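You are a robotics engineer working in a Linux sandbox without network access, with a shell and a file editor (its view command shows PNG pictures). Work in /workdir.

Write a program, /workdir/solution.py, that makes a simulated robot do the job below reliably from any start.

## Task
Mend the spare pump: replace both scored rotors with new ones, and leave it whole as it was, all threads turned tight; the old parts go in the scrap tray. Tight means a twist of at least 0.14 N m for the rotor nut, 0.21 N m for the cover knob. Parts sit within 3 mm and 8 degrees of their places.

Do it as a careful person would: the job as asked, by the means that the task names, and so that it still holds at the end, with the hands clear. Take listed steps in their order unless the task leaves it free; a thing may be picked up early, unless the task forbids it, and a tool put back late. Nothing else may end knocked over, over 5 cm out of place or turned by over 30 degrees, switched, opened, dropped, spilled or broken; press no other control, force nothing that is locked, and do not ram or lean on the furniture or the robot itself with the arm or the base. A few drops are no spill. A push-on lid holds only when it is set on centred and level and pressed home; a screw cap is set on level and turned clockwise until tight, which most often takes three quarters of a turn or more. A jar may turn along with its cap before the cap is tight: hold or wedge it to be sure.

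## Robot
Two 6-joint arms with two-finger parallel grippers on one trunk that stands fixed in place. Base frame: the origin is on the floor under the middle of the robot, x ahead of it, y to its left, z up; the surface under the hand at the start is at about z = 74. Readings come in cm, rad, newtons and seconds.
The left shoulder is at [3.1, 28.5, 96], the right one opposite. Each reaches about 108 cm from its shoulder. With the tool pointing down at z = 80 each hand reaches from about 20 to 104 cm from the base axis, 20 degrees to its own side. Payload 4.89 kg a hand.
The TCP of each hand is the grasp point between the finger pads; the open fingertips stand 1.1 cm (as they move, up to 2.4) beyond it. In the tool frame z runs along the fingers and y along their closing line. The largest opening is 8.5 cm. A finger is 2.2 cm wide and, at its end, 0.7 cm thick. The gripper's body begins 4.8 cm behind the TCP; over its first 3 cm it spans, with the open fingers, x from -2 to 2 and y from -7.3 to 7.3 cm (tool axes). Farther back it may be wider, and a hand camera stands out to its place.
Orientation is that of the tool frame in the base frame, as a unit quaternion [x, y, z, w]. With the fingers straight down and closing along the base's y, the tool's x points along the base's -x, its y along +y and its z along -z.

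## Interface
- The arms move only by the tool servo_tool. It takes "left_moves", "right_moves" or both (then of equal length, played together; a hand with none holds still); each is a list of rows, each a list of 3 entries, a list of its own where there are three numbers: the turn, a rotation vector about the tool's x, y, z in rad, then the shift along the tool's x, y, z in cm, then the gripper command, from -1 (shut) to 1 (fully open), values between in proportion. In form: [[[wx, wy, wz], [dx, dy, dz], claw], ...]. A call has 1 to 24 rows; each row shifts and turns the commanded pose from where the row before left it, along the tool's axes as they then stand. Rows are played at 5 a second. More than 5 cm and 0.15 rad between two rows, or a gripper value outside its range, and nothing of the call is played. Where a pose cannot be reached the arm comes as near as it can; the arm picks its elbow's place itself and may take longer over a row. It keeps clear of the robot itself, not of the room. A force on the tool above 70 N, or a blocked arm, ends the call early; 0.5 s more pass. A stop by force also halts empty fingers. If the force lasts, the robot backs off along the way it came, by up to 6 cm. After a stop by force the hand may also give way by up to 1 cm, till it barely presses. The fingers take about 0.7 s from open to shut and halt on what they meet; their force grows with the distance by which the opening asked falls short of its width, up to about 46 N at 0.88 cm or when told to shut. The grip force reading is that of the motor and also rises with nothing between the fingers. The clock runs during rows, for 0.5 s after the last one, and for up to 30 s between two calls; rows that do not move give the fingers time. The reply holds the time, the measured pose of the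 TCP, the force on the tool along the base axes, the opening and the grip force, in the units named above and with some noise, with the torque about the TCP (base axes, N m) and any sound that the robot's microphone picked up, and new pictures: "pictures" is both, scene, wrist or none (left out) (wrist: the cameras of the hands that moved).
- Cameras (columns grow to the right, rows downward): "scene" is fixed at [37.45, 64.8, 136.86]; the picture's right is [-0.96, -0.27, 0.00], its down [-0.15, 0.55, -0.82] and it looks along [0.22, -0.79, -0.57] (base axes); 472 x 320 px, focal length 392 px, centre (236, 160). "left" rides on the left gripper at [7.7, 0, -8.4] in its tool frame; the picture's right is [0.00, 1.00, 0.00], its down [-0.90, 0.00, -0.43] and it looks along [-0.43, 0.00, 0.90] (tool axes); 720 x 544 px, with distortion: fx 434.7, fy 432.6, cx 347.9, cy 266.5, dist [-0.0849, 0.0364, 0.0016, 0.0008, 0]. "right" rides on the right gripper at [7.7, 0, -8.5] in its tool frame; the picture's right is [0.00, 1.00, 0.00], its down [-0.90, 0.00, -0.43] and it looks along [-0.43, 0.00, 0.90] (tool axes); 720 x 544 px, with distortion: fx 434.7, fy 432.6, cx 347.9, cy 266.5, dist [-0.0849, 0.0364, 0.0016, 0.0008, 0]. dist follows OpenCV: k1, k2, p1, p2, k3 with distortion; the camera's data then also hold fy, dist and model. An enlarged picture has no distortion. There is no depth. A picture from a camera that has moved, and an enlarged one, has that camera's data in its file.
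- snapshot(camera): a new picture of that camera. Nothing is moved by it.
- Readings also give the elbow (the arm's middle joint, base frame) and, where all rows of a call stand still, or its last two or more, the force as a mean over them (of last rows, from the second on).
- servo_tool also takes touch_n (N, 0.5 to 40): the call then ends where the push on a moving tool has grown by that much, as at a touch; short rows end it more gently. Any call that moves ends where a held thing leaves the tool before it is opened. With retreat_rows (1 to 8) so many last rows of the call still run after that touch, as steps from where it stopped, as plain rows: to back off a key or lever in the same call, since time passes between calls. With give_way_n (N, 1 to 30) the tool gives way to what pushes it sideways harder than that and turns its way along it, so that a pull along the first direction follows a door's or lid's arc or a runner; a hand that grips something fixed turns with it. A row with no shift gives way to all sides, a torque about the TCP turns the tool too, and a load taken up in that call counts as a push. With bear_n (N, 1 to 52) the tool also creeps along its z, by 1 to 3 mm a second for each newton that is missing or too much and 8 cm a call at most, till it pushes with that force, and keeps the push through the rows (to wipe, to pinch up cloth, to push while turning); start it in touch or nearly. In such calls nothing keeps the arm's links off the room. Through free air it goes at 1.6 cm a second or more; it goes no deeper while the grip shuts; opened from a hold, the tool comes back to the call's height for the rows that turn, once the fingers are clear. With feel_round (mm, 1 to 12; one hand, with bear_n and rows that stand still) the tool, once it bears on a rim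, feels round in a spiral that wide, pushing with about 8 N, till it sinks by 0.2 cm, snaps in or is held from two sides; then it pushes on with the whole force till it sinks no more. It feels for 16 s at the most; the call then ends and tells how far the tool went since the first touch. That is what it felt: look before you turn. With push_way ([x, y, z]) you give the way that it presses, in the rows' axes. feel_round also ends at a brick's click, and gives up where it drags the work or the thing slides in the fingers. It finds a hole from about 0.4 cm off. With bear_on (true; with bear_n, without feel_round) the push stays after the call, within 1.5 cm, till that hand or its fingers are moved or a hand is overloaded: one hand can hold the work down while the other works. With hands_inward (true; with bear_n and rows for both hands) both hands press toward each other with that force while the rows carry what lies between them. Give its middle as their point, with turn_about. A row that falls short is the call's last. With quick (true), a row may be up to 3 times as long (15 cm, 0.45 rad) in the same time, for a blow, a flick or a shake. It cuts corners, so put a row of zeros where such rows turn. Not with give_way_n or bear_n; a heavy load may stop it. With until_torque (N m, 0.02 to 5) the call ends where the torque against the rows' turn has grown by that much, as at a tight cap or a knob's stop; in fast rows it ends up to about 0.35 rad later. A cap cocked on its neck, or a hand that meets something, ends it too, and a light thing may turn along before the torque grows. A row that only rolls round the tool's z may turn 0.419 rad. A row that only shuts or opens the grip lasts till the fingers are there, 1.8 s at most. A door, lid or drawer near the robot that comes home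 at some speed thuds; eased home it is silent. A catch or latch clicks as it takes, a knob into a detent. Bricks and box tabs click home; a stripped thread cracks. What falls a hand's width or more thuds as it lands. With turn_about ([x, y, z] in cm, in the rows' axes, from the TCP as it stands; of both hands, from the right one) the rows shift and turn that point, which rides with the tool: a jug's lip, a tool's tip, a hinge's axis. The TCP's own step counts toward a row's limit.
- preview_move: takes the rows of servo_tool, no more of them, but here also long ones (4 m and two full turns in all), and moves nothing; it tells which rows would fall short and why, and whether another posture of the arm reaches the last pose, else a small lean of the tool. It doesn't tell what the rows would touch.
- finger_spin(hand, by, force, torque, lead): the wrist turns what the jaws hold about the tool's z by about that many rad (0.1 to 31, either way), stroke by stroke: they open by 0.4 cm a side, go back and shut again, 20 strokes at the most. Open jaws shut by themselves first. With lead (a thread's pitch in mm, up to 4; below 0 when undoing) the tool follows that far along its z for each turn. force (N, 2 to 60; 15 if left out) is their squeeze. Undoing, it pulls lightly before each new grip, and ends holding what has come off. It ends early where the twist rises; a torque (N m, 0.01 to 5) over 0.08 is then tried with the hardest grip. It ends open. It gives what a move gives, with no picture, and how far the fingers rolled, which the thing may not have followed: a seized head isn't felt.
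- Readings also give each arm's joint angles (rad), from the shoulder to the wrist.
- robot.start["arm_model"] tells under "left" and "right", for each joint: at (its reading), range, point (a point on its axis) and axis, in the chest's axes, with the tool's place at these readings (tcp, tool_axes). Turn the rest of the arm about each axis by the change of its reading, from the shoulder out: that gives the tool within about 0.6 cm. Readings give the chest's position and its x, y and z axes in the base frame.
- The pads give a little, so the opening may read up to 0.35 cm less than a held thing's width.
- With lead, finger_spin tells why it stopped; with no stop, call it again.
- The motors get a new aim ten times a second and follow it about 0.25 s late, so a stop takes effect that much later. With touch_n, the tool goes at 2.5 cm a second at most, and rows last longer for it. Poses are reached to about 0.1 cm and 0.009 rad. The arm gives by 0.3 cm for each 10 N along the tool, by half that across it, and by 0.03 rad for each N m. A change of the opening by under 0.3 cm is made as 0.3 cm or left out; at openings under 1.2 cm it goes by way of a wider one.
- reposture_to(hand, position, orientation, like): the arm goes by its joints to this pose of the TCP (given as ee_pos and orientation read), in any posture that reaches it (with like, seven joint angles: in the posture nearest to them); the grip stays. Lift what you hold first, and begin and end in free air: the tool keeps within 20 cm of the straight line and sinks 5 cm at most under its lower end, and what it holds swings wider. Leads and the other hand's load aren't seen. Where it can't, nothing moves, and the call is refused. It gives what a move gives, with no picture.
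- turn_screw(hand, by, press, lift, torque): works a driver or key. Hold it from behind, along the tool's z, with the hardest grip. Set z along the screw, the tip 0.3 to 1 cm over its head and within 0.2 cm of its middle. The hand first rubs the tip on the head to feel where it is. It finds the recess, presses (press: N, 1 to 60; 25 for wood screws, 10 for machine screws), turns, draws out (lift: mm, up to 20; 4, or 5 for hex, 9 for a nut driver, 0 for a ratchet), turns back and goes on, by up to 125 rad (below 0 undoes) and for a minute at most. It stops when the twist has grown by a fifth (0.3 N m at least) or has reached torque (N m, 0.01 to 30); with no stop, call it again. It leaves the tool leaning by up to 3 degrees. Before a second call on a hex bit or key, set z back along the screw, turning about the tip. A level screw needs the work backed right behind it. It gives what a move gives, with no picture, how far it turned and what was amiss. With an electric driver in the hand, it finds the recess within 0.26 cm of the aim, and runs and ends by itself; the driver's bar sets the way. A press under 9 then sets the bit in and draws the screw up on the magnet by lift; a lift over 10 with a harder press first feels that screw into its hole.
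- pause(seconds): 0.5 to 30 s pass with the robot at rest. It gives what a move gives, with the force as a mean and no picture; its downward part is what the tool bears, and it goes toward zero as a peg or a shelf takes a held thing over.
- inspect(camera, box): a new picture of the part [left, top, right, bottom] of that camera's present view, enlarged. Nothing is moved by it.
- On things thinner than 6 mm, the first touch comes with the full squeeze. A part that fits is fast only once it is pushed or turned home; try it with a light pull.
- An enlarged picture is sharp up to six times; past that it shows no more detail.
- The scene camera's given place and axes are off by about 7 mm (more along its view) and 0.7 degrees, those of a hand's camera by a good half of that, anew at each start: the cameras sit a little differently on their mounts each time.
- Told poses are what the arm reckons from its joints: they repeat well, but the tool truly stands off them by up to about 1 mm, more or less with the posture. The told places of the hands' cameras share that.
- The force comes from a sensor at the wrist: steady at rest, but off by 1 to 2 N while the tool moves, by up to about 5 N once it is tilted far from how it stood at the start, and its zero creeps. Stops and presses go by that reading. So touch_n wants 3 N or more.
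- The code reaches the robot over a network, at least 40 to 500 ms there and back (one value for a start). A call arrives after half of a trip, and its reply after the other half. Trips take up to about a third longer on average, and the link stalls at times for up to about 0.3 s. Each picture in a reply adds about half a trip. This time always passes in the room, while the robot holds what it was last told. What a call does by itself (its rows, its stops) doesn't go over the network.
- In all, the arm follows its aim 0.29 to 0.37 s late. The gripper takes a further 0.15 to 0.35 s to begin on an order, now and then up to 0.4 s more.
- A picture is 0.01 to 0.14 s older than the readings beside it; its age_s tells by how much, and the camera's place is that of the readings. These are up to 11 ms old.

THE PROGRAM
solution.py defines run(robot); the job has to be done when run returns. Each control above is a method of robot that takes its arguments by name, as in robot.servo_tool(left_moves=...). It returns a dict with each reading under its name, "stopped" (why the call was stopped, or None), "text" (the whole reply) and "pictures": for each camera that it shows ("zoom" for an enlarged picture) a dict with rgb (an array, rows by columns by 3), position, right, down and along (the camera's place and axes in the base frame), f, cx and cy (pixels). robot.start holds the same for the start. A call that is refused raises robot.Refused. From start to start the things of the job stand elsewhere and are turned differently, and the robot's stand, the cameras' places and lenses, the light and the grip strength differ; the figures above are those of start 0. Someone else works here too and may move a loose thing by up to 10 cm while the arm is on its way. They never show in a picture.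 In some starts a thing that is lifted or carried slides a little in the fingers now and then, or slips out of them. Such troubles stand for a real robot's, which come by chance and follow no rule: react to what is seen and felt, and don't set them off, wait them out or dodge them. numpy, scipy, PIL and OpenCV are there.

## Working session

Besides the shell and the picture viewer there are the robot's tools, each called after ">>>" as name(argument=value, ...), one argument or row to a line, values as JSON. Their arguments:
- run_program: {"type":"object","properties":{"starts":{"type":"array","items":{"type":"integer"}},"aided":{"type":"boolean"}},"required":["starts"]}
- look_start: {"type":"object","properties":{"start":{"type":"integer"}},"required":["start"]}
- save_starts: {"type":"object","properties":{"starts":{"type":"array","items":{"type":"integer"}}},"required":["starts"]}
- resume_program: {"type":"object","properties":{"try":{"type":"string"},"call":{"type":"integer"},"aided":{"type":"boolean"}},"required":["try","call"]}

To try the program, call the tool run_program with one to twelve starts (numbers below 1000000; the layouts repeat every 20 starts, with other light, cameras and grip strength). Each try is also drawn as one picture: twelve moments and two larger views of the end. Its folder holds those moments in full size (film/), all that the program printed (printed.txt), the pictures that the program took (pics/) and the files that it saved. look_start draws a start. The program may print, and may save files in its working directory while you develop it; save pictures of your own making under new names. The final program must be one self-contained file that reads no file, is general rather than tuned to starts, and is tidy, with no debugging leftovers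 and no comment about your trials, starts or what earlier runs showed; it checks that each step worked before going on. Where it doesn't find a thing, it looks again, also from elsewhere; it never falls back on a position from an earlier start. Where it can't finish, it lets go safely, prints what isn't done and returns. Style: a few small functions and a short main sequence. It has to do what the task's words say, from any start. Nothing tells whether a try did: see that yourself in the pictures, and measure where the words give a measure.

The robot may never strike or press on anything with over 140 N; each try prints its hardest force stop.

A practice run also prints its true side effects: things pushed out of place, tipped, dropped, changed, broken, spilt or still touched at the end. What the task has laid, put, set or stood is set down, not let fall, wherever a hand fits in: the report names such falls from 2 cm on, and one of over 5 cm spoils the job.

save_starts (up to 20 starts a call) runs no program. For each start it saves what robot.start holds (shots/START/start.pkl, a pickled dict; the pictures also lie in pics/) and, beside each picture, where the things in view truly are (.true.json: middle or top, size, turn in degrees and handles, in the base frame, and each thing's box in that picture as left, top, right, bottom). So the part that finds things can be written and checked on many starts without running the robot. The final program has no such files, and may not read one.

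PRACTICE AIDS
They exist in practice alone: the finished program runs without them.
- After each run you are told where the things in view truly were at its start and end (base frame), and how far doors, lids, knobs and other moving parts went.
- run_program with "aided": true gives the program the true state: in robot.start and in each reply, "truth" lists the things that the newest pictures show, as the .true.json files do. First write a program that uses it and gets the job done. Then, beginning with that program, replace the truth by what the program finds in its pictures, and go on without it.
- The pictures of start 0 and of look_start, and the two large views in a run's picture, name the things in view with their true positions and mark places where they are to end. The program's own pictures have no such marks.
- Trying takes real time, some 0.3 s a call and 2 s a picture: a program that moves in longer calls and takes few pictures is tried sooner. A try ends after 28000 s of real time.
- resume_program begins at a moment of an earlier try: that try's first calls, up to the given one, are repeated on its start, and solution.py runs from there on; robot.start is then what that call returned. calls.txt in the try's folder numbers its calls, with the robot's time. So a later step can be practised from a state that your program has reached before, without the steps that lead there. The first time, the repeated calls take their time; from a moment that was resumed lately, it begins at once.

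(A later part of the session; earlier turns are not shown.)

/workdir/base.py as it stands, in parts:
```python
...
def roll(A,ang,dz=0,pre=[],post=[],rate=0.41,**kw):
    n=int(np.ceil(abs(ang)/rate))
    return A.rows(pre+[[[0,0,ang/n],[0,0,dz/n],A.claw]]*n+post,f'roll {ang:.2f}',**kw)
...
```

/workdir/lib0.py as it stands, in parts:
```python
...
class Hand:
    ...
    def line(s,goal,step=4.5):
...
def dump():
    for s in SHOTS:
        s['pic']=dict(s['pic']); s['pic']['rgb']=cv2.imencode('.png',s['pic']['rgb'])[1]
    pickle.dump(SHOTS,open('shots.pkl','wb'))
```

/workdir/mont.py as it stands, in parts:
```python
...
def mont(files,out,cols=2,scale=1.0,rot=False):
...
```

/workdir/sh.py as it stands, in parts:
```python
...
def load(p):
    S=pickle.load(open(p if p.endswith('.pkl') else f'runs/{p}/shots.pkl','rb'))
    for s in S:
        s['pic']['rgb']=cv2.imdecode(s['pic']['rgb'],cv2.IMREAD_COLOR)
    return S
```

View /workdir/v/a.png

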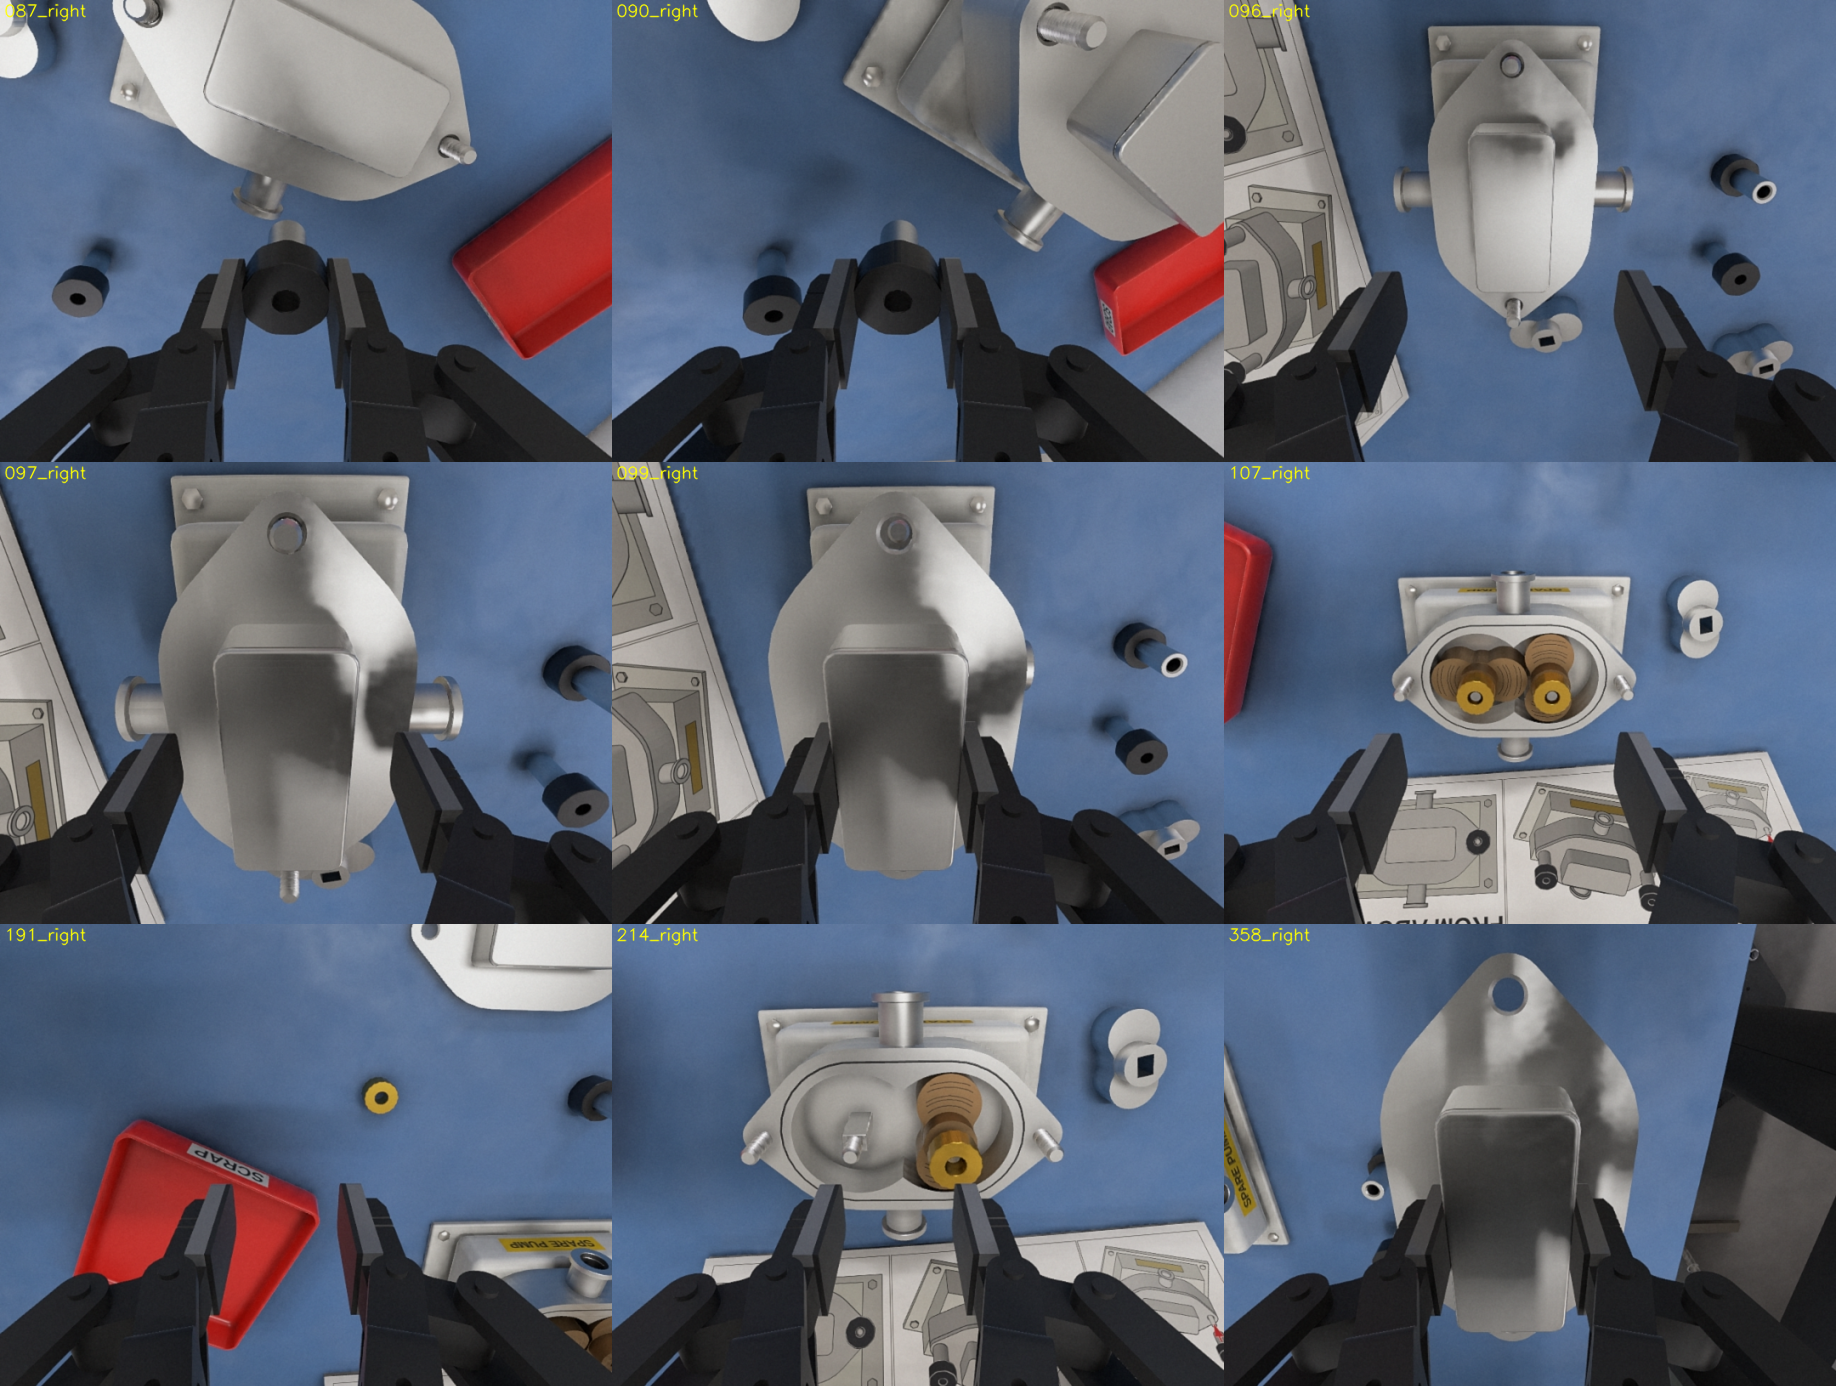

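```bash
cd /workdir; grep -n -i -B3 -A6 "left the tool" runs/00[2-9]_start0/printed.txt runs/010_start0/printed.txt | cut -c1-260 | head -70
```

```text
runs/006_start0/printed.txt-63- 676.9 r roll 5.80                    p[71.58  2.7  86.25] e[-141.83   -0.22    0.07] F[ 0.7 -0.6  1.5] T[0.09 0.1  0.03] gap 3.16 gf 0.1  
runs/006_start0/printed.txt-64- 681.6 r roll -5.80                   p[71.53  2.79 86.4 ] e[-169.67    0.1    -0.12] F[-3.5 -0.6  2.3] T[0.01 0.02 0.01] gap 2.21 gf 45.3  
runs/006_start0/printed.txt-65- 683.1 r pull                         p[71.52  2.79 86.4 ] e[-169.22   -0.24   -0.09] F[-2.9  1.5 -2.1] T[0.09 0.09 0.  ] gap 2.21 gf 46.1  
runs/006_start0/printed.txt:66: 684.4 r go [71.52  2.79 90.4 ]       p[71.58  2.72 90.7 ] e[-169.45   -0.46    0.04] F[ 0.3 -0.8  1.6] T[0.11 0.05 0.02] gap 0.0 gf 37.1 stopped in row 1 (right hand): the held thing left the tool; the commanded pose is now the 
runs/006_start0/printed.txt-67-       rotor nut [71.5, 2.7, 84.3] 99.0 0 [83.6, 84.9]
runs/006_start0/printed.txt-68-       rotor nut [55.1, -14.0, 74.6] -120.0 0 [74.0, 75.3]
runs/006_start0/printed.txt-69- 687.2 r roll 3.33                    p[71.6   2.72 90.71] e[ 0.11 -0.34 -0.11] F[ 0.8 -0.4  1.1] T[0.06 0.13 0.02] gap 0.0 gf 36.8  
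runs/006_start0/printed.txt-70- 689.6 r go [ 55. -20.  90.]          p[ 54.99 -19.99  89.89] e[ 0.12 -0.34  0.23] F[ 0.3 -0.3  1.2] T[0.05 0.05 0.04] gap 0.0 gf 36.9  
runs/006_start0/printed.txt-71- 691.1 r go [ 55. -20.  78.]          p[ 54.92 -19.99  77.99] e[ 0.11  0.11 -0.  ] F[ 0.4 -0.5  1.1] T[0.09 0.05 0.05] gap 0.0 gf 36.9  
runs/006_start0/printed.txt-72- 694.0 r go [ 55. -20.  76.]          p[ 55.05 -20.03  76.37] e[ 0.11  0.   -0.  ] F[ 0.2 -0.5  1.9] T[0.09 0.02 0.04] gap 0.0 gf 37.0 stopped in row 10 (right hand): the force on the tool changed by as much as was asked; the com
--
runs/006_start0/printed.txt-91- 723.8 r go [71.5   2.75 90.  ]       p[71.5   2.82 89.87] e[ 0.11 -0.   -0.11] F[ 0.1 -0.2  0.9] T[0.05 0.01 0.03] gap 3.81 gf 0.0  
runs/006_start0/printed.txt-92- 727.0 r go [71.5   2.75 84.1 ]       p[71.52  2.72 84.15] e[ 0.11 -0.11  0.  ] F[ 0.1 -0.3  1.1] T[0.06 0.04 0.06] gap 3.81 gf 0.2  
runs/006_start0/printed.txt-93- 729.1 r grip 0                       p[71.51  2.76 84.14] e[ 0.11 -0.11  0.  ] F[0.2 2.5 1.3] T[-0.02  0.17  0.06] gap 2.49 gf 46.3  
runs/006_start0/printed.txt:94: 731.7 r go [71.5   2.75 90.  ]       p[71.57  2.73 89.17] e[-0.34  0.   -0.  ] F[ 0.  -0.3  0.3] T[0.04 0.   0.01] gap 0.0 gf 35.2 stopped in row 11 (right hand): the held thing left the tool; the commanded pose is now the measu
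runs/006_start0/printed.txt-95-       scored rotor [71.5, 2.7, 81.1] 0.0 0 [79.3, 82.9]
runs/006_start0/printed.txt-96-       scored rotor [67.5, -31.0, 76.2] -90.0 0 [74.4, 78.0]
runs/006_start0/printed.txt-97- 734.3 r go [ 67.4 -25.   90. ]       p[ 67.39 -25.08  89.94] e[-0.34 -0.11  0.11] F[ 0.2 -0.3  0.7] T[0.03 0.05 0.03] gap 0.0 gf 35.1  
runs/006_start0/printed.txt-98- 735.8 r go [ 67.4 -25.   81. ]       p[ 67.46 -24.97  81.06] e[ 0.23  0.   -0.  ] F[ 0.2 -0.7  0.8] T[0.11 0.03 0.06] gap 0.0 gf 34.8  
runs/006_start0/printed.txt-99- 739.9 r go [ 67.4 -25.   78. ]       p[ 67.39 -25.    78.02] e[ 0.23  0.   -0.  ] F[ 0.1 -0.8  1.2] T[0.1  0.   0.06] gap 0.0 gf 35.3  
runs/006_start0/printed.txt-100-       scored rotor [71.5, 2.7, 81.1] 0.0 0 [79.3, 82.9]
```

```bash
cd /workdir; grep -n "knob" runs/00[45]_start0/printed.txt | cut -c1-200 | tail -22; echo; sed -n 20,48p runs/005_start0/printed.txt | cut -c1-230
```

```text
runs/004_start0/printed.txt:99:       cover knob [55.0, 8.0, 76.2] [2.9, 2.9, 4.5] -89.0 0 [74.0, 78.5] 
runs/004_start0/printed.txt:100:       cover knob [71.5, -6.3, 84.5] [2.9, 2.9, 4.5] -90.0 0 [82.3, 86.8] 
runs/004_start0/printed.txt:111:       cover knob [55.0, 8.0, 76.2] [2.9, 2.9, 4.5] -89.0 0 [74.0, 78.5] 
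runs/004_start0/printed.txt:112:       cover knob [71.5, -6.3, 84.9] [2.9, 2.9, 4.5] 80.0 0 [82.6, 87.1] 
runs/005_start0/printed.txt:20:       cover knob [55.0, 8.0, 76.2] [2.9, 2.9, 4.5] -89.0 0 [74.0, 78.5] 
runs/005_start0/printed.txt:21:       cover knob [71.5, -6.3, 85.6] [2.9, 2.9, 4.5] -32.0 1 [83.3, 87.9] 
runs/005_start0/printed.txt:27:       cover knob [55.0, 8.0, 76.2] [2.9, 2.9, 4.5] -89.0 0 [74.0, 78.5] 
runs/005_start0/printed.txt:28:       cover knob [71.5, -6.3, 89.6] [2.9, 2.9, 4.5] -32.0 1 [87.3, 91.9] 
runs/005_start0/printed.txt:40:       cover knob [55.0, 8.0, 76.2] [2.9, 2.9, 4.5] -89.0 0 [74.0, 78.5] 
runs/005_start0/printed.txt:41:       cover knob [62.3, 6.4, 82.1] [2.9, 2.9, 4.5] -3.0 20 [79.4, 84.7] 
runs/005_start0/printed.txt:54:       cover knob [55.0, 8.0, 76.2] [2.9, 2.9, 4.5] -89.0 0 [74.0, 78.5] 
runs/005_start0/printed.txt:55:       cover knob [55.2, 1.2, 76.2] [2.9, 2.9, 4.5] -105.0 180 [74.0, 78.5] 
runs/005_start0/printed.txt:64:       cover knob [55.0, 8.0, 76.2] [2.9, 2.9, 4.5] -89.0 0 [74.0, 78.5] 
runs/005_start0/printed.txt:65:       cover knob [55.2, 1.2, 76.2] [2.9, 2.9, 4.5] -105.0 180 [74.0, 78.5] 
runs/005_start0/printed.txt:72:       cover knob [55.0, 8.0, 76.2] [2.9, 2.9, 4.5] -89.0 0 [74.0, 78.5] 
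runs/005_start0/printed.txt:73:       cover knob [55.2, 1.2, 76.2] [2.9, 2.9, 4.5] -105.0 180 [74.0, 78.5] 
runs/005_start0/printed.txt:81:       cover knob [55.0, 8.0, 76.2] [2.9, 2.9, 4.5] -89.0 0 [74.0, 78.5] 
runs/005_start0/printed.txt:82:       cover knob [55.2, 1.2, 76.2] [2.9, 2.9, 4.5] -105.0 180 [74.0, 78.5] 
runs/005_start0/printed.txt:92:       cover knob [55.0, 8.0, 76.2] [2.9, 2.9, 4.5] -89.0 0 [74.0, 78.5] 
runs/005_start0/printed.txt:93:       cover knob [55.2, 1.2, 76.2] [2.9, 2.9, 4.5] -105.0 180 [74.0, 78.5] 
runs/005_start0/printed.txt:103:       cover knob [55.0, 8.0, 76.2] [2.9, 2.9, 4.5] -89.0 0 [74.0, 78.5] 
runs/005_start0/printed.txt:104:       cover knob [55.2, 1.2, 76.2] [2.9, 2.9, 4.5] -105.0 180 [74.0, 78.5] 

       cover knob [55.0, 8.0, 76.2] [2.9, 2.9, 4.5] -89.0 0 [74.0, 78.5] 
       cover knob [71.5, -6.3, 85.6] [2.9, 2.9, 4.5] -32.0 1 [83.3, 87.9] 
       scrap tray [67.4, -28.2, 75.5] [15.0, 17.0, 3.0] -117.0 0 [74.0, 77.0] 
 439.7 r go [71.43 -6.25 93.  ]       p[71.43 -6.28 92.97] e[-175.42    0.36    0.33] F[ 0.  -0.1  0.3] T[0.01 0.01 0.03] gap 2.88 gf 45.4  
       new rotor [49.4, 18.1, 75.8] [6.2, 3.1, 3.6] -159.0 0 [74.0, 77.6] 
       new rotor [68.9, 14.5, 75.8] [6.2, 3.1, 3.6] -166.0 0 [74.0, 77.6] 
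       pump cover [71.5, 0.5, 83.3] [15.8, 8.6, 3.0] -90.0 0 [81.8, 84.7] 
       cover knob [55.0, 8.0, 76.2] [2.9, 2.9, 4.5] -89.0 0 [74.0, 78.5] 
       cover knob [71.5, -6.3, 89.6] [2.9, 2.9, 4.5] -32.0 1 [87.3, 91.9] 
       scrap tray [67.4, -28.2, 75.5] [15.0, 17.0, 3.0] -117.0 0 [74.0, 77.0] 
 441.1 r go [55. -8. 92.]             p[70.55 -6.3  92.97] e[-166.33    0.5     0.29] F[ 0.2 -0.1  0.1] T[0.05 0.03 0.02] gap 2.88 gf 46.2  ['right hand out of reach, approached as far as the arm can: row 2 (row 2: joint 6 at its 
 442.2 r go [55.  -8.  80.5]          p[70.55 -6.23 92.93] e[-166.33    0.5     0.29] F[ 0.2 -0.2  0.2] T[0.07 0.02 0.04] gap 2.88 gf 45.0  ['right hand out of reach, approached as far as the arm can: row 1 (row 1: joint 6 at its 
 448.0 r go [55.  -8.  78.5]          p[67.62 -3.12 91.12] e[-161.38   -1.1    -4.58] F[ 0.4 -0.1  0.1] T[0.04 0.07 0.04] gap 2.88 gf 46.0  
 454.0 r go [55.  -8.  78.5]          p[65.14  0.48 89.31] e[-156.39   -1.64   -9.51] F[0.5 0.2 0.4] T[0.   0.06 0.04] gap 2.88 gf 45.9  
 459.9 r go [55.  -8.  78.5]          p[63.26  4.27 87.34] e[-151.36   -1.73  -14.63] F[0.7 0.6 0.1] T[-0.05  0.09  0.  ] gap 2.88 gf 45.4  
 465.8 r go [55.  -8.  78.5]          p[62.2   7.65 85.22] e[-146.52   -1.01  -20.51] F[0.9 0.4 0.8] T[ 0.03  0.13 -0.02] gap 2.88 gf 45.7  
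 467.0 r go [55.  -8.  78.5]          p[62.21  7.65 85.23] e[-146.52   -1.01  -20.51] F[1.  0.3 0.8] T[ 0.05  0.14 -0.02] gap 2.88 gf 45.6  ['right hand out of reach, approached as far as the arm can: row 1 (row 1: joint 6 at its 
       new rotor [49.4, 18.1, 75.8] [6.2, 3.1, 3.6] -159.0 0 [74.0, 77.6] 
       new rotor [68.9, 14.5, 75.8] [6.2, 3.1, 3.6] -166.0 0 [74.0, 77.6] 
       pump cover [71.5, 0.5, 83.3] [15.8, 8.6, 3.0] -90.0 0 [81.8, 84.7] 
       cover knob [55.0, 8.0, 76.2] [2.9, 2.9, 4.5] -89.0 0 [74.0, 78.5] 
       cover knob [62.3, 6.4, 82.1] [2.9, 2.9, 4.5] -3.0 20 [79.4, 84.7] 
       scrap tray [67.4, -28.2, 75.5] [15.0, 17.0, 3.0] -117.0 0 [74.0, 77.0] 
 469.0 r grip 4.5                     p[62.21  7.65 85.23] e[-146.52   -1.01  -20.51] F[0.8 0.4 1.2] T[0.   0.12 0.  ] gap 4.48 gf 0.0  
 470.1 r go [55. -8. 95.]             p[62.1   7.65 85.26] e[-146.52   -1.01  -20.51] F[1.4 0.4 1.3] T[ 0.03  0.21 -0.02] gap 4.48 gf 0.3  ['right hand out of reach, approached as far as the arm can: row 1 (row 1: joint 6 at its e
 471.9 r grip 7                       p[62.1   7.65 85.26] e[-146.52   -1.01  -20.51] F[1.3 0.4 1.1] T[ 0.03  0.21 -0.03] gap 7.08 gf 0.0  
 473.0 r go [69.   0.5 95. ]          p[62.1   7.65 85.26] e[-146.52   -1.01  -20.51] F[1.4 0.2 1.5] T[ 0.06  0.22 -0.03] gap 7.08 gf 0.0  ['right hand out of reach, approached as far as the arm can: row 1 (row 1: joint 6 at its e
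 477.2 r go [71.5  0.5 92. ]          p[71.45  0.54 92.07] e[90.16 -0.32 -0.16] F[-0.4 -0.1  0.5] T[ 0.02 -0.03  0.02] gap 7.08 gf 0.2  
 481.0 r go [71.5  0.5 85. ]          p[71.53  0.55 85.04] e[90.32 -0.16  0.16] F[0.1 0.1 0.6] T[0.02 0.02 0.04] gap 7.08 gf 0.1  
```

```bash
cd /workdir; cat > vis.py <<'EOF'
import numpy as np, cv2
from scipy.optimize import minimize, least_squares
from scipy.spatial.transform import Rotation
inv=np.linalg.inv
def frame(at=(0,0,0), turn=(0,0,0)):
    m=np.eye(4); m[:3,:3]=Rotation.from_rotvec(turn).as_matrix(); m[:3,3]=at; return m
def carry(pose, points): return np.asarray(points)@pose[:3,:3].T+pose[:3,3]
def unit(v): return v/np.linalg.norm(v,axis=-1,keepdims=True)

class Prism:
    """The hull of some circles (x, y, radius), drawn out from one height to another."""
    def __init__(self, circles, low, high, hole=False, sides=36):
        a=np.arange(sides)*2*np.pi/sides
        points=np.vstack([np.c_[x+r*np.cos(a),y+r*np.sin(a)] for x,y,r in circles])
        corners=cv2.convexHull(points.astype(np.float32))[:,0]
        edges=np.roll(corners,-1,0)-corners
        ends=np.r_[0,np.cumsum(np.linalg.norm(edges,axis=1))]
        spots=np.arange(0.05,ends[-1],max(0.15,ends[-1]/120))
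        k=np.searchsorted(ends,spots)-1
        self.along=unit(edges)[k]
        self.rim=corners[k]+self.along*(spots-ends[k])[:,None]
        out=unit(edges)@[[0,-1],[1,0]]
        self.normals=np.r_[np.c_[out,np.zeros(len(out))],[[0,0,1],[0,0,-1]]]
        self.bounds=np.r_[(out*corners).sum(1),high,-low]-0.02
        self.low,self.high,self.hole=low,high,hole
    def edges(self, eye):
        n=len(self.rim)
        points=[np.c_[self.rim,np.full(n,z)] for z in (self.low,self.high)]
        along=[np.c_[self.along,np.zeros(n)]]*2
        if not self.hole:
            sight=self.rim-eye[:2]
            facing=sight[:,0]*self.along[:,1]>sight[:,1]*self.along[:,0]
            for x,y in self.rim[facing!=np.roll(facing,1)]:
                z=np.arange(self.low+0.1,self.high,0.15)
                points.append(np.c_[0*z+x,0*z+y,z]); along.append(np.c_[0*z,0*z,0*z+1])
        return np.vstack(points),np.vstack(along)
    def hides(self, points, eye):
        rate=(eye-points)@self.normals.T+1e-9
        t=(self.bounds-points@self.normals.T)/rate
        return np.where(rate<0,t,0).max(1).clip(0)<np.where(rate>0,t,1).min(1)

def outline(shape, eye):
    points,along=map(np.vstack,zip(*(p.edges(eye) for p in shape)))
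    seen=~np.any([p.hides(points,eye) for p in shape if not p.hole],0)
    return points[seen],along[seen]

def box(x,y,r): return [(i*(x-r),j*(y-r),r) for i in (-1,1) for j in (-1,1)]

class View:
    def __init__(self, picture, mount=np.eye(4)):
        self.lens=np.array([[picture['f'],0,picture['cx']],[0,picture['fy'],picture['cy']],[0,0,1]])
        self.rgb=cv2.undistort(np.ascontiguousarray(picture['rgb']),self.lens,np.array(picture['dist']))
        self.told=np.eye(4); self.told[:3]=np.transpose([picture[k] for k in ('right','down','along','position')])
        self.pose=self.told@mount
        tone=cv2.GaussianBlur(np.log(self.rgb+np.float32(30)),None,1.0)
        gy,gx=np.gradient(tone,axis=(0,1))
        self.slope=np.dstack([(gx*gx).mean(2),(gx*gy).mean(2),(gy*gy).mean(2)])
    def project(self, points):
        p=carry(inv(self.pose),points)@self.lens.T
        return p[...,:2]/p[...,2:]
    def cast(self, pixels, z):
        rays=np.insert(np.asarray(pixels,float),2,1,-1)@inv(self.lens).T@self.pose[:3,:3].T
        return self.pose[:3,3]+rays*(z-self.pose[2,3])/rays[...,2:]
    def trace(self, pose, points, along):
        at=self.project(carry(pose,points))
        way=self.project(carry(pose,points+0.15*along))-at
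        return at,unit(way),np.linalg.norm(way,axis=1)

def strength(slope, way):
    x,y=way[...,0],way[...,1]
    across=slope[...,0]*y*y-2*slope[...,1]*x*y+slope[...,2]*x*x
    lengthwise=slope[...,0]+slope[...,2]-across
    g=(np.sqrt(across.clip(0))-np.sqrt(lengthwise.clip(0))).clip(0)
    return g/(g+G0)
G0=0.03
def match(view, pose, points, along):
    at,way,weight=view.trace(pose,points,along)
    slope=cv2.remap(view.slope,at[None].astype(np.float32),None,cv2.INTER_CUBIC)[0]
    return np.average(strength(slope,way),weights=weight)

def search(view, shape, guesses, reach):
    """Slides each guess over the picture; gives the best places."""
    angles=np.arange(12)*np.pi/12
    maps=[cv2.GaussianBlur(strength(view.slope,np.array([np.cos(a),np.sin(a)],np.float32)),None,1.5) for a in angles]
    maps=np.pad(maps,((0,0),(2*reach,2*reach),(2*reach,2*reach)))
    found=[]
    for pose in guesses:
        at,way,weight=view.trace(pose,*outline(shape,carry(inv(pose),view.pose[:3,3])))
        bins=np.round(np.arctan2(way[:,1],way[:,0])*12/np.pi).astype(int)%12
        corner=(at.round().astype(int)+reach).clip(0,np.add(view.rgb.shape[1::-1],2*reach-1))
        votes=sum(w*maps[b,v:v+2*reach+1,u:u+2*reach+1] for b,(u,v),w in zip(bins,corner,weight))/weight.sum()
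        shift=np.unravel_index(votes.argmax(),votes.shape)[::-1]
        middle=carry(pose,[0,0,max(p.high for p in shape)*0.7])
        moved=view.cast(view.project(middle)+shift-reach,middle[2])-middle
        found.append((votes.max(),frame(moved)@pose))
    return [pose for _,pose in sorted(found,key=lambda f:-f[0])]

def refine(view, shape, pose, axes):
    edges=outline(shape,carry(inv(pose),view.pose[:3,3]))
    size=np.abs(edges[0]).max()
    def moved(x):
        step=x@axes
        return frame(pose[:3,3]+step[:3],step[3:]/size)@frame(-pose[:3,3])@pose
    n=len(axes)
    best=minimize(lambda x:-match(view,moved(x),*edges),np.zeros(n),method='Nelder-Mead',options=dict(initial_simplex=np.r_[np.zeros((1,n)),0.06*np.eye(n)],xatol=0.002,fatol=1e-3))
    return -best.fun,moved(best.x)
FLAT=np.eye(6)[[0,1,5]]
def fit(view, shape, guesses, reach, axes=FLAT):
    poses=search(view,shape,guesses,reach)[:3]
    poses=search(view,shape,poses,8)
    return max((refine(view,shape,p,axes) for p in poses),key=lambda f:f[0])

def draw(view, shape, pose, half=None, zoom=4, img=None):
    pts,_=outline(shape,carry(inv(pose),view.pose[:3,3]))
    at=view.project(carry(pose,pts))
    c=(at.min(0)+at.max(0))/2; half=half or np.ptp(at,axis=0).max()/2+10
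    zoom=240/half
    M=np.array([[zoom,0,-(c[0]-half)*zoom],[0,zoom,-(c[1]-half)*zoom]])
    im=cv2.warpAffine(((view.rgb[:,:,::-1]/255.)**0.7*255).astype(np.uint8),M,(480,480),flags=cv2.INTER_CUBIC)
    for p in at@M[:,:2].T+M[:,2]: cv2.circle(im,tuple((p*16).astype(int)),16,(0,0,255),-1,cv2.LINE_AA,4)
    return im
KNOB=[Prism([(0,0,1.5)],3.1,4.5,sides=10),Prism([(0,0,0.7)],0,3.1),Prism([(0,0,0.45)],0,4.5,hole=True)]
EOF
cat > t1.py <<'EOF'
from vis import *; from sh import load; from mont import mont; import time
np.set_printoptions(precision=3,suppress=True,linewidth=200)
S=load('011_start15')
print({k:v for k,v in S[2]['pic'].items() if k!='rgb'})
ims=[]
for s in S[2:9]+S[12:13]:
    t=time.time()
    v=View(s['pic'])
    y=7.3 if s['side']=='left' else -6.3
    sc,p=fit(v,KNOB,[frame((81.5,y,82.3),(0,0,a)) for a in np.arange(4)*np.pi/20],30)
    print(round(sc,3),p[:3,3],np.degrees(Rotation.from_matrix(p[:3,:3]).as_rotvec()[2]),time.time()-t)
    ims.append(draw(v,KNOB,p))
mont(ims,'v/a.png',4)
EOF
python3 t1.py
```

```text
{'position': array([ 67.68,   7.28, 107.48]), 'right': array([0.002, 1.   , 0.004]), 'down': array([ 0.905, -0.003,  0.426]), 'along': array([ 0.426,  0.003, -0.905]), 'f': 434.7, 'cx': 347.9, 'cy': 266.5, 'fy': 432.6, 'dist': array([-0.085,  0.036,  0.002,  0.001,  0.   ]), 'model': 'radial', 'age_s': 0.027}
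0.736 [80.698  7.508 82.3  ] 9.416833277526319 0.1873488426208496
0.674 [81.786  7.788 82.3  ] 28.335608742379332 0.11902976036071777
0.605 [81.787  7.838 82.3  ] 19.249016171122033 0.12767553329467773
0.64 [80.741  7.437 82.3  ] 18.700979689876895 0.11824727058410645
0.518 [81.536  6.674 82.3  ] 27.258613018317636 0.12539935111999512
0.654 [81.536  6.701 82.3  ] 24.441680722439337 0.1136319637298584
0.647 [80.768  7.469 82.3  ] 21.63520779658881 0.12743806838989258
0.534 [81.516 -6.212 82.3  ] 9.693960578289799 0.1138160228729248
```

View /workdir/v/a.png

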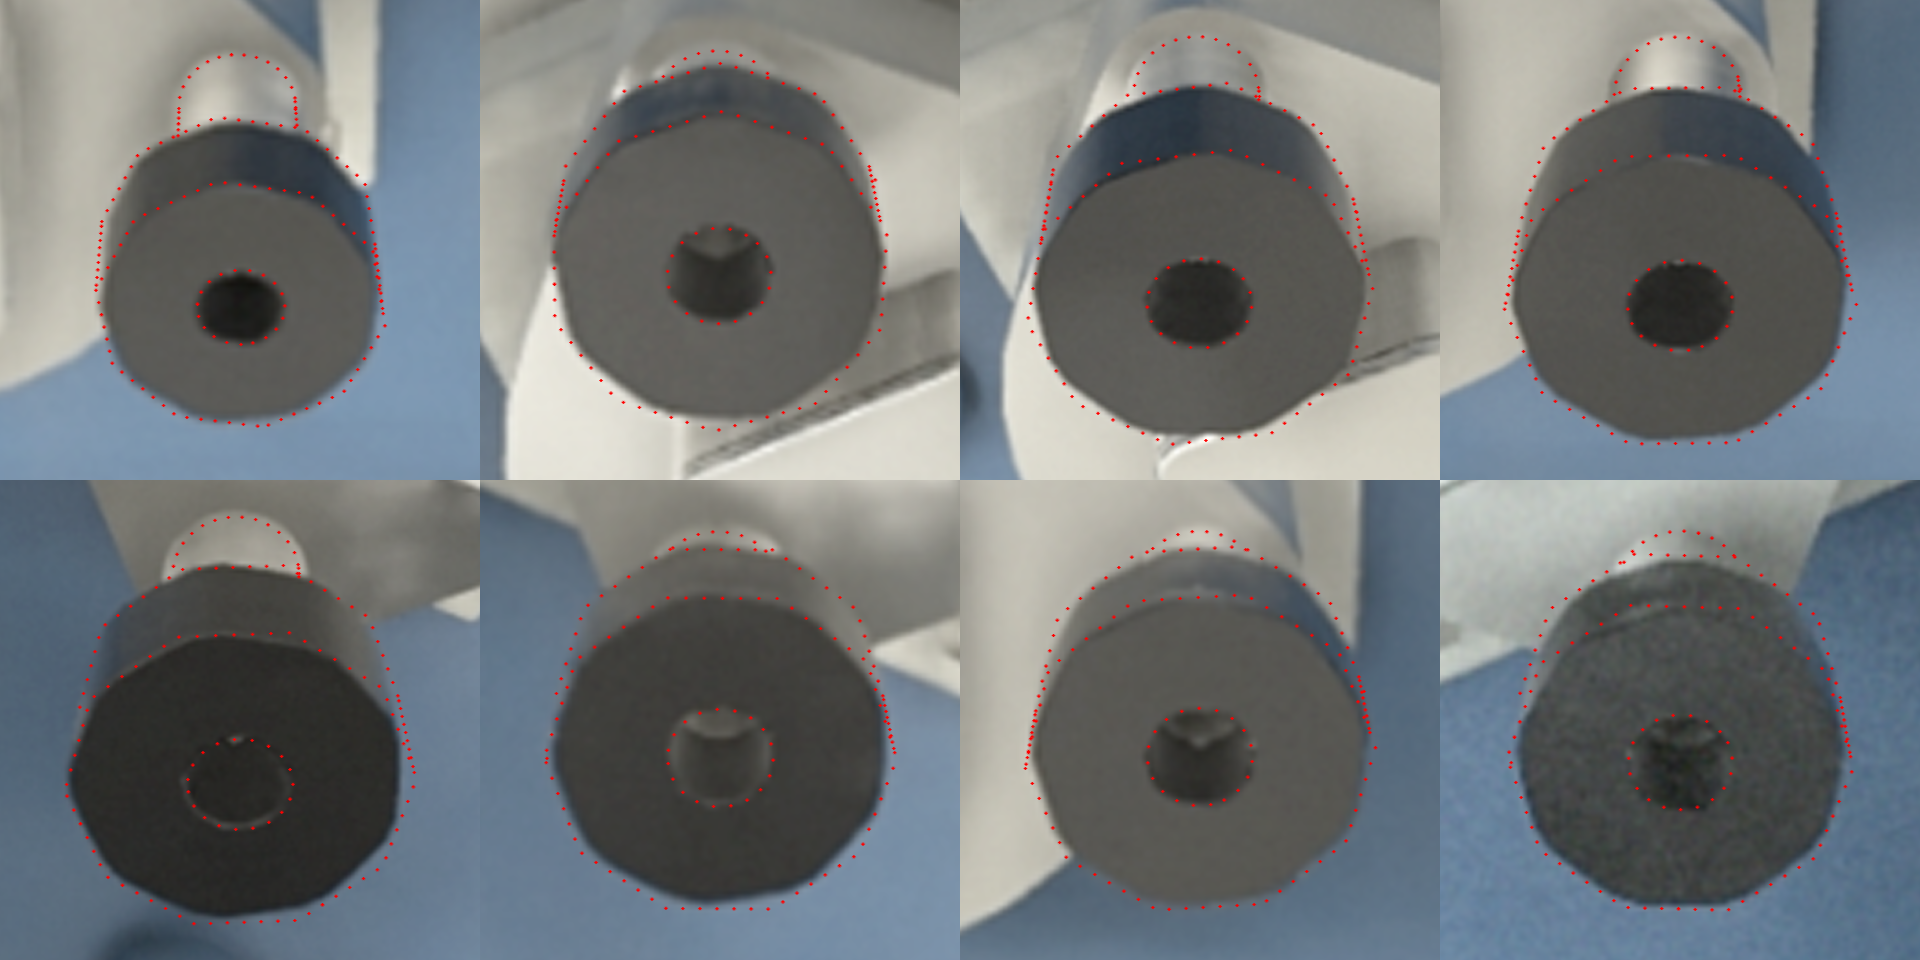

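```bash
cd /workdir; sed -i 's/^KNOB=.*/KNOB=[Prism([(0,0,1.42)],3.1,4.5),Prism([(0,0,0.7)],0,3.1),Prism([(0,0,0.45)],0,4.5,hole=True)]/' vis.py
cat > t2.py <<'EOF'
from vis import *; from sh import load; from mont import mont; import time,pickle
np.set_printoptions(precision=3,suppress=True,linewidth=200)
def calibrate(pics,guess,freez=False):
    mount=np.eye(4); top=np.array(guess,float)
    for reach in (50,10,6):
        views=[View(p,mount) for p in pics]
        fits=[fit(v,KNOB,[frame(top-[0,0,4.5])],reach,FLAT[:2]) for v in views]
        px=[v.project(carry(p,[0,0,4.5])) for v,(s,p) in zip(views,fits)]
        def miss(x):
            for v in views: v.pose=v.told@frame(x[:3],x[3:6])
            return np.r_[np.ravel([v.project(x[6:])-q for v,q in zip(views,px)]),x[:3]/0.4*0.3,x[3:6]/0.007*0.3,(x[8]-guess[2])*(0.3 if freez else 30)]
        r=least_squares(miss,np.r_[np.zeros(6),top],loss='soft_l1')
        mount=frame(r.x[:3],r.x[3:6]); top=r.x[6:]
    return mount,top,r,[s for s,p in fits]
M={}
for st in (1,3,7,10,12,15):
    S=load(f'011_start{st}')
    for side in ('left','right'):
        C=[s for s in S if s['side']==side and s['tag']=='cal']
        if not C: continue
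        g=np.r_[C[2]['pose'][:2,3].round(1),86.8]
        mount,top,r,sc=calibrate([s['pic'] for s in C],g)
        M[st,side]=mount
        print(st,side,g,top-g,r.x[:3],np.degrees(r.x[3:6]),'res',np.abs(r.fun[:14]).max().round(2),r.fun[:14].std().round(2),np.round(sc,2))
pickle.dump(M,open('mounts.pkl','wb'))
EOF
python3 t2.py
```

```text
1 left [76.5  2.3 86.8] [ 0.082  0.014 -0.   ] [-0.129 -0.103 -0.07 ] [ 0.441  0.295 -0.049] res 0.45 0.21 [0.75 0.68 0.68 0.68 0.66 0.65 0.62]
1 right [ 76.5 -11.3  86.8] [ 0.037  0.02  -0.   ] [-0.132  0.024 -0.171] [-0.188  0.092  0.48 ] res 0.83 0.35 [0.75 0.65 0.6  0.67 0.69 0.73 0.66]
3 left [76.5  7.3 86.8] [ 0.01   0.035 -0.   ] [-0.31   0.437 -0.043] [-0.318  0.258  0.23 ] res 0.78 0.33 [0.74 0.68 0.68 0.67 0.64 0.67 0.65]
3 right [76.5 -6.3 86.8] [0.027 0.006 0.   ] [-0.102 -0.02   0.778] [-0.189  0.069  0.112] res 0.69 0.29 [0.73 0.59 0.64 0.7  0.69 0.72 0.65]
7 left [81.5  7.3 86.8] [-0.079  0.019 -0.   ] [-0.36   0.423 -0.51 ] [-0.12  -0.212  0.468] res 0.58 0.31 [0.75 0.71 0.7  0.68 0.67 0.7  0.64]
7 right [81.5 -6.3 86.8] [-0.062 -0.007  0.   ] [ 0.042 -0.328 -0.102] [-0.223  0.121 -0.291] res 0.49 0.21 [0.71 0.6  0.59 0.64 0.71 0.7  0.64]
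10 left [81.5  2.3 86.8] [-0.009  0.03   0.   ] [-0.262  0.152  0.205] [-0.092  0.064  0.093] res 0.55 0.24 [0.73 0.69 0.68 0.67 0.64 0.66 0.62]
10 right [ 81.5 -11.3  86.8] [-0.03   0.048 -0.   ] [ 0.132  0.243 -0.787] [ 0.033  0.682 -0.364] res 0.62 0.31 [0.67 0.6  0.61 0.65 0.68 0.68 0.62]
12 left [71.5  2.3 86.8] [-0.015  0.063 -0.   ] [ 0.395 -0.108 -0.23 ] [0.209 0.241 0.558] res 0.49 0.27 [0.72 0.69 0.68 0.68 0.67 0.66 0.63]
12 right [ 71.5 -11.3  86.8] [-0.062 -0.016  0.   ] [-0.029 -0.144  0.046] [-0.444 -0.085 -0.25 ] res 0.42 0.24 [0.72 0.6  0.63 0.67 0.69 0.71 0.65]
15 left [81.5  7.3 86.8] [-0.101 -0.001 -0.   ] [-0.054  0.547 -0.03 ] [-0.141 -0.303  0.377] res 0.71 0.35 [0.76 0.71 0.7  0.68 0.65 0.69 0.67]
15 right [81.5 -6.3 86.8] [-0.081 -0.025 -0.   ] [-0.058  0.064 -0.55 ] [-0.238  0.037  0.194] res 0.69 0.3 [0.74 0.62 0.65 0.72 0.71 0.72 0.66]
```

```bash
cd /workdir; cat >> vis.py <<'EOF'
def rectify(v,pose,z,half,n=480):
    g=np.linspace(-half,half,n); X,Y=np.meshgrid(g,-g)
    px=v.project(carry(pose,np.dstack([X,Y,0*X+z]))).astype(np.float32)
    im=cv2.remap(((v.rgb[:,:,::-1]/255.)**0.7*255).astype(np.uint8),px,None,cv2.INTER_CUBIC)
    for k in np.arange(-int(half*2),int(half*2)+1)/2:
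        u=int(round((k+half)/2/half*(n-1)))
        L=9 if k==int(k) else 4
        cv2.line(im,(u,n//2-L),(u,n//2+L),(0,0,255),1); cv2.line(im,(n//2-L,u),(n//2+L,u),(0,0,255),1)
    return im
ROTOR=[Prism([(1.55,0,1.55)],0,2.2),Prism([(-1.55,0,1.55)],0,2.2),Prism([(0,0,1.25)],0,3.6),Prism(box(0.62,0.47,0.01),0,3.6,hole=True)]
EOF
cat > t3.py <<'EOF'
from vis import *; from sh import load; from mont import mont; import time,pickle
np.set_printoptions(precision=3,suppress=True,linewidth=200)
M=pickle.load(open('mounts.pkl','rb'))
S=load('011_start15'); ims=[]
for i in (4,5,6):
    v=View(S[i]['pic'],M[15,'left'])
    sc,p=fit(v,KNOB,[frame((81.5,7.3,82.3))],10,FLAT[:2])
    ims.append(rectify(v,p,4.5,1.7))
ims.append(draw(v,KNOB,p))
for i in (28,29,30,32):
    s=S[i]; v=View(s['pic'],M[15,'left'])
    t=min((t for t in s['truth'] if t['name']=='new rotor'),key=lambda t:np.hypot(*(t['centre'][:2]-s['pose'][:2,3])))
    t0=time.time()
    sc,p=fit(v,ROTOR,[frame(np.array(t['centre'])-[0,0,1.8],(0,0,a)) for a in np.arange(24)*np.pi/24],30)
    print(sc,p[:3,3],np.degrees(Rotation.from_matrix(p[:3,:3]).as_rotvec()[2]),t['centre'],t['yaw'],time.time()-t0)
    ims.append(draw(v,ROTOR,p))
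    if i==29: keep=[rectify(v,p,2.2,3.4),rectify(v,p,3.6,1.7)]
    if i==32: keep+=[rectify(v,p,2.2,3.4),rectify(v,p,3.6,1.7)]
mont(ims+keep,'v/a.png',4)
EOF
python3 t3.py
```

```text
0.7093231442934995 [75.795 19.925 74.   ] 151.30313826096412 [75.8, 19.9, 75.8] -29.0 0.16574716567993164
0.5228586702292553 [75.759 19.896 74.   ] 151.68021917098253 [75.8, 19.9, 75.8] -29.0 0.16581153869628906
0.5596038130435111 [46.057 19.996 89.2  ] 16.844424958543083 [46.1, 20.0, 91.0] 17.0 0.16513442993164062
0.6513237360994302 [46.08  20.086 74.   ] 17.58924234955716 [46.1, 20.0, 75.8] 18.0 0.15519046783447266
```

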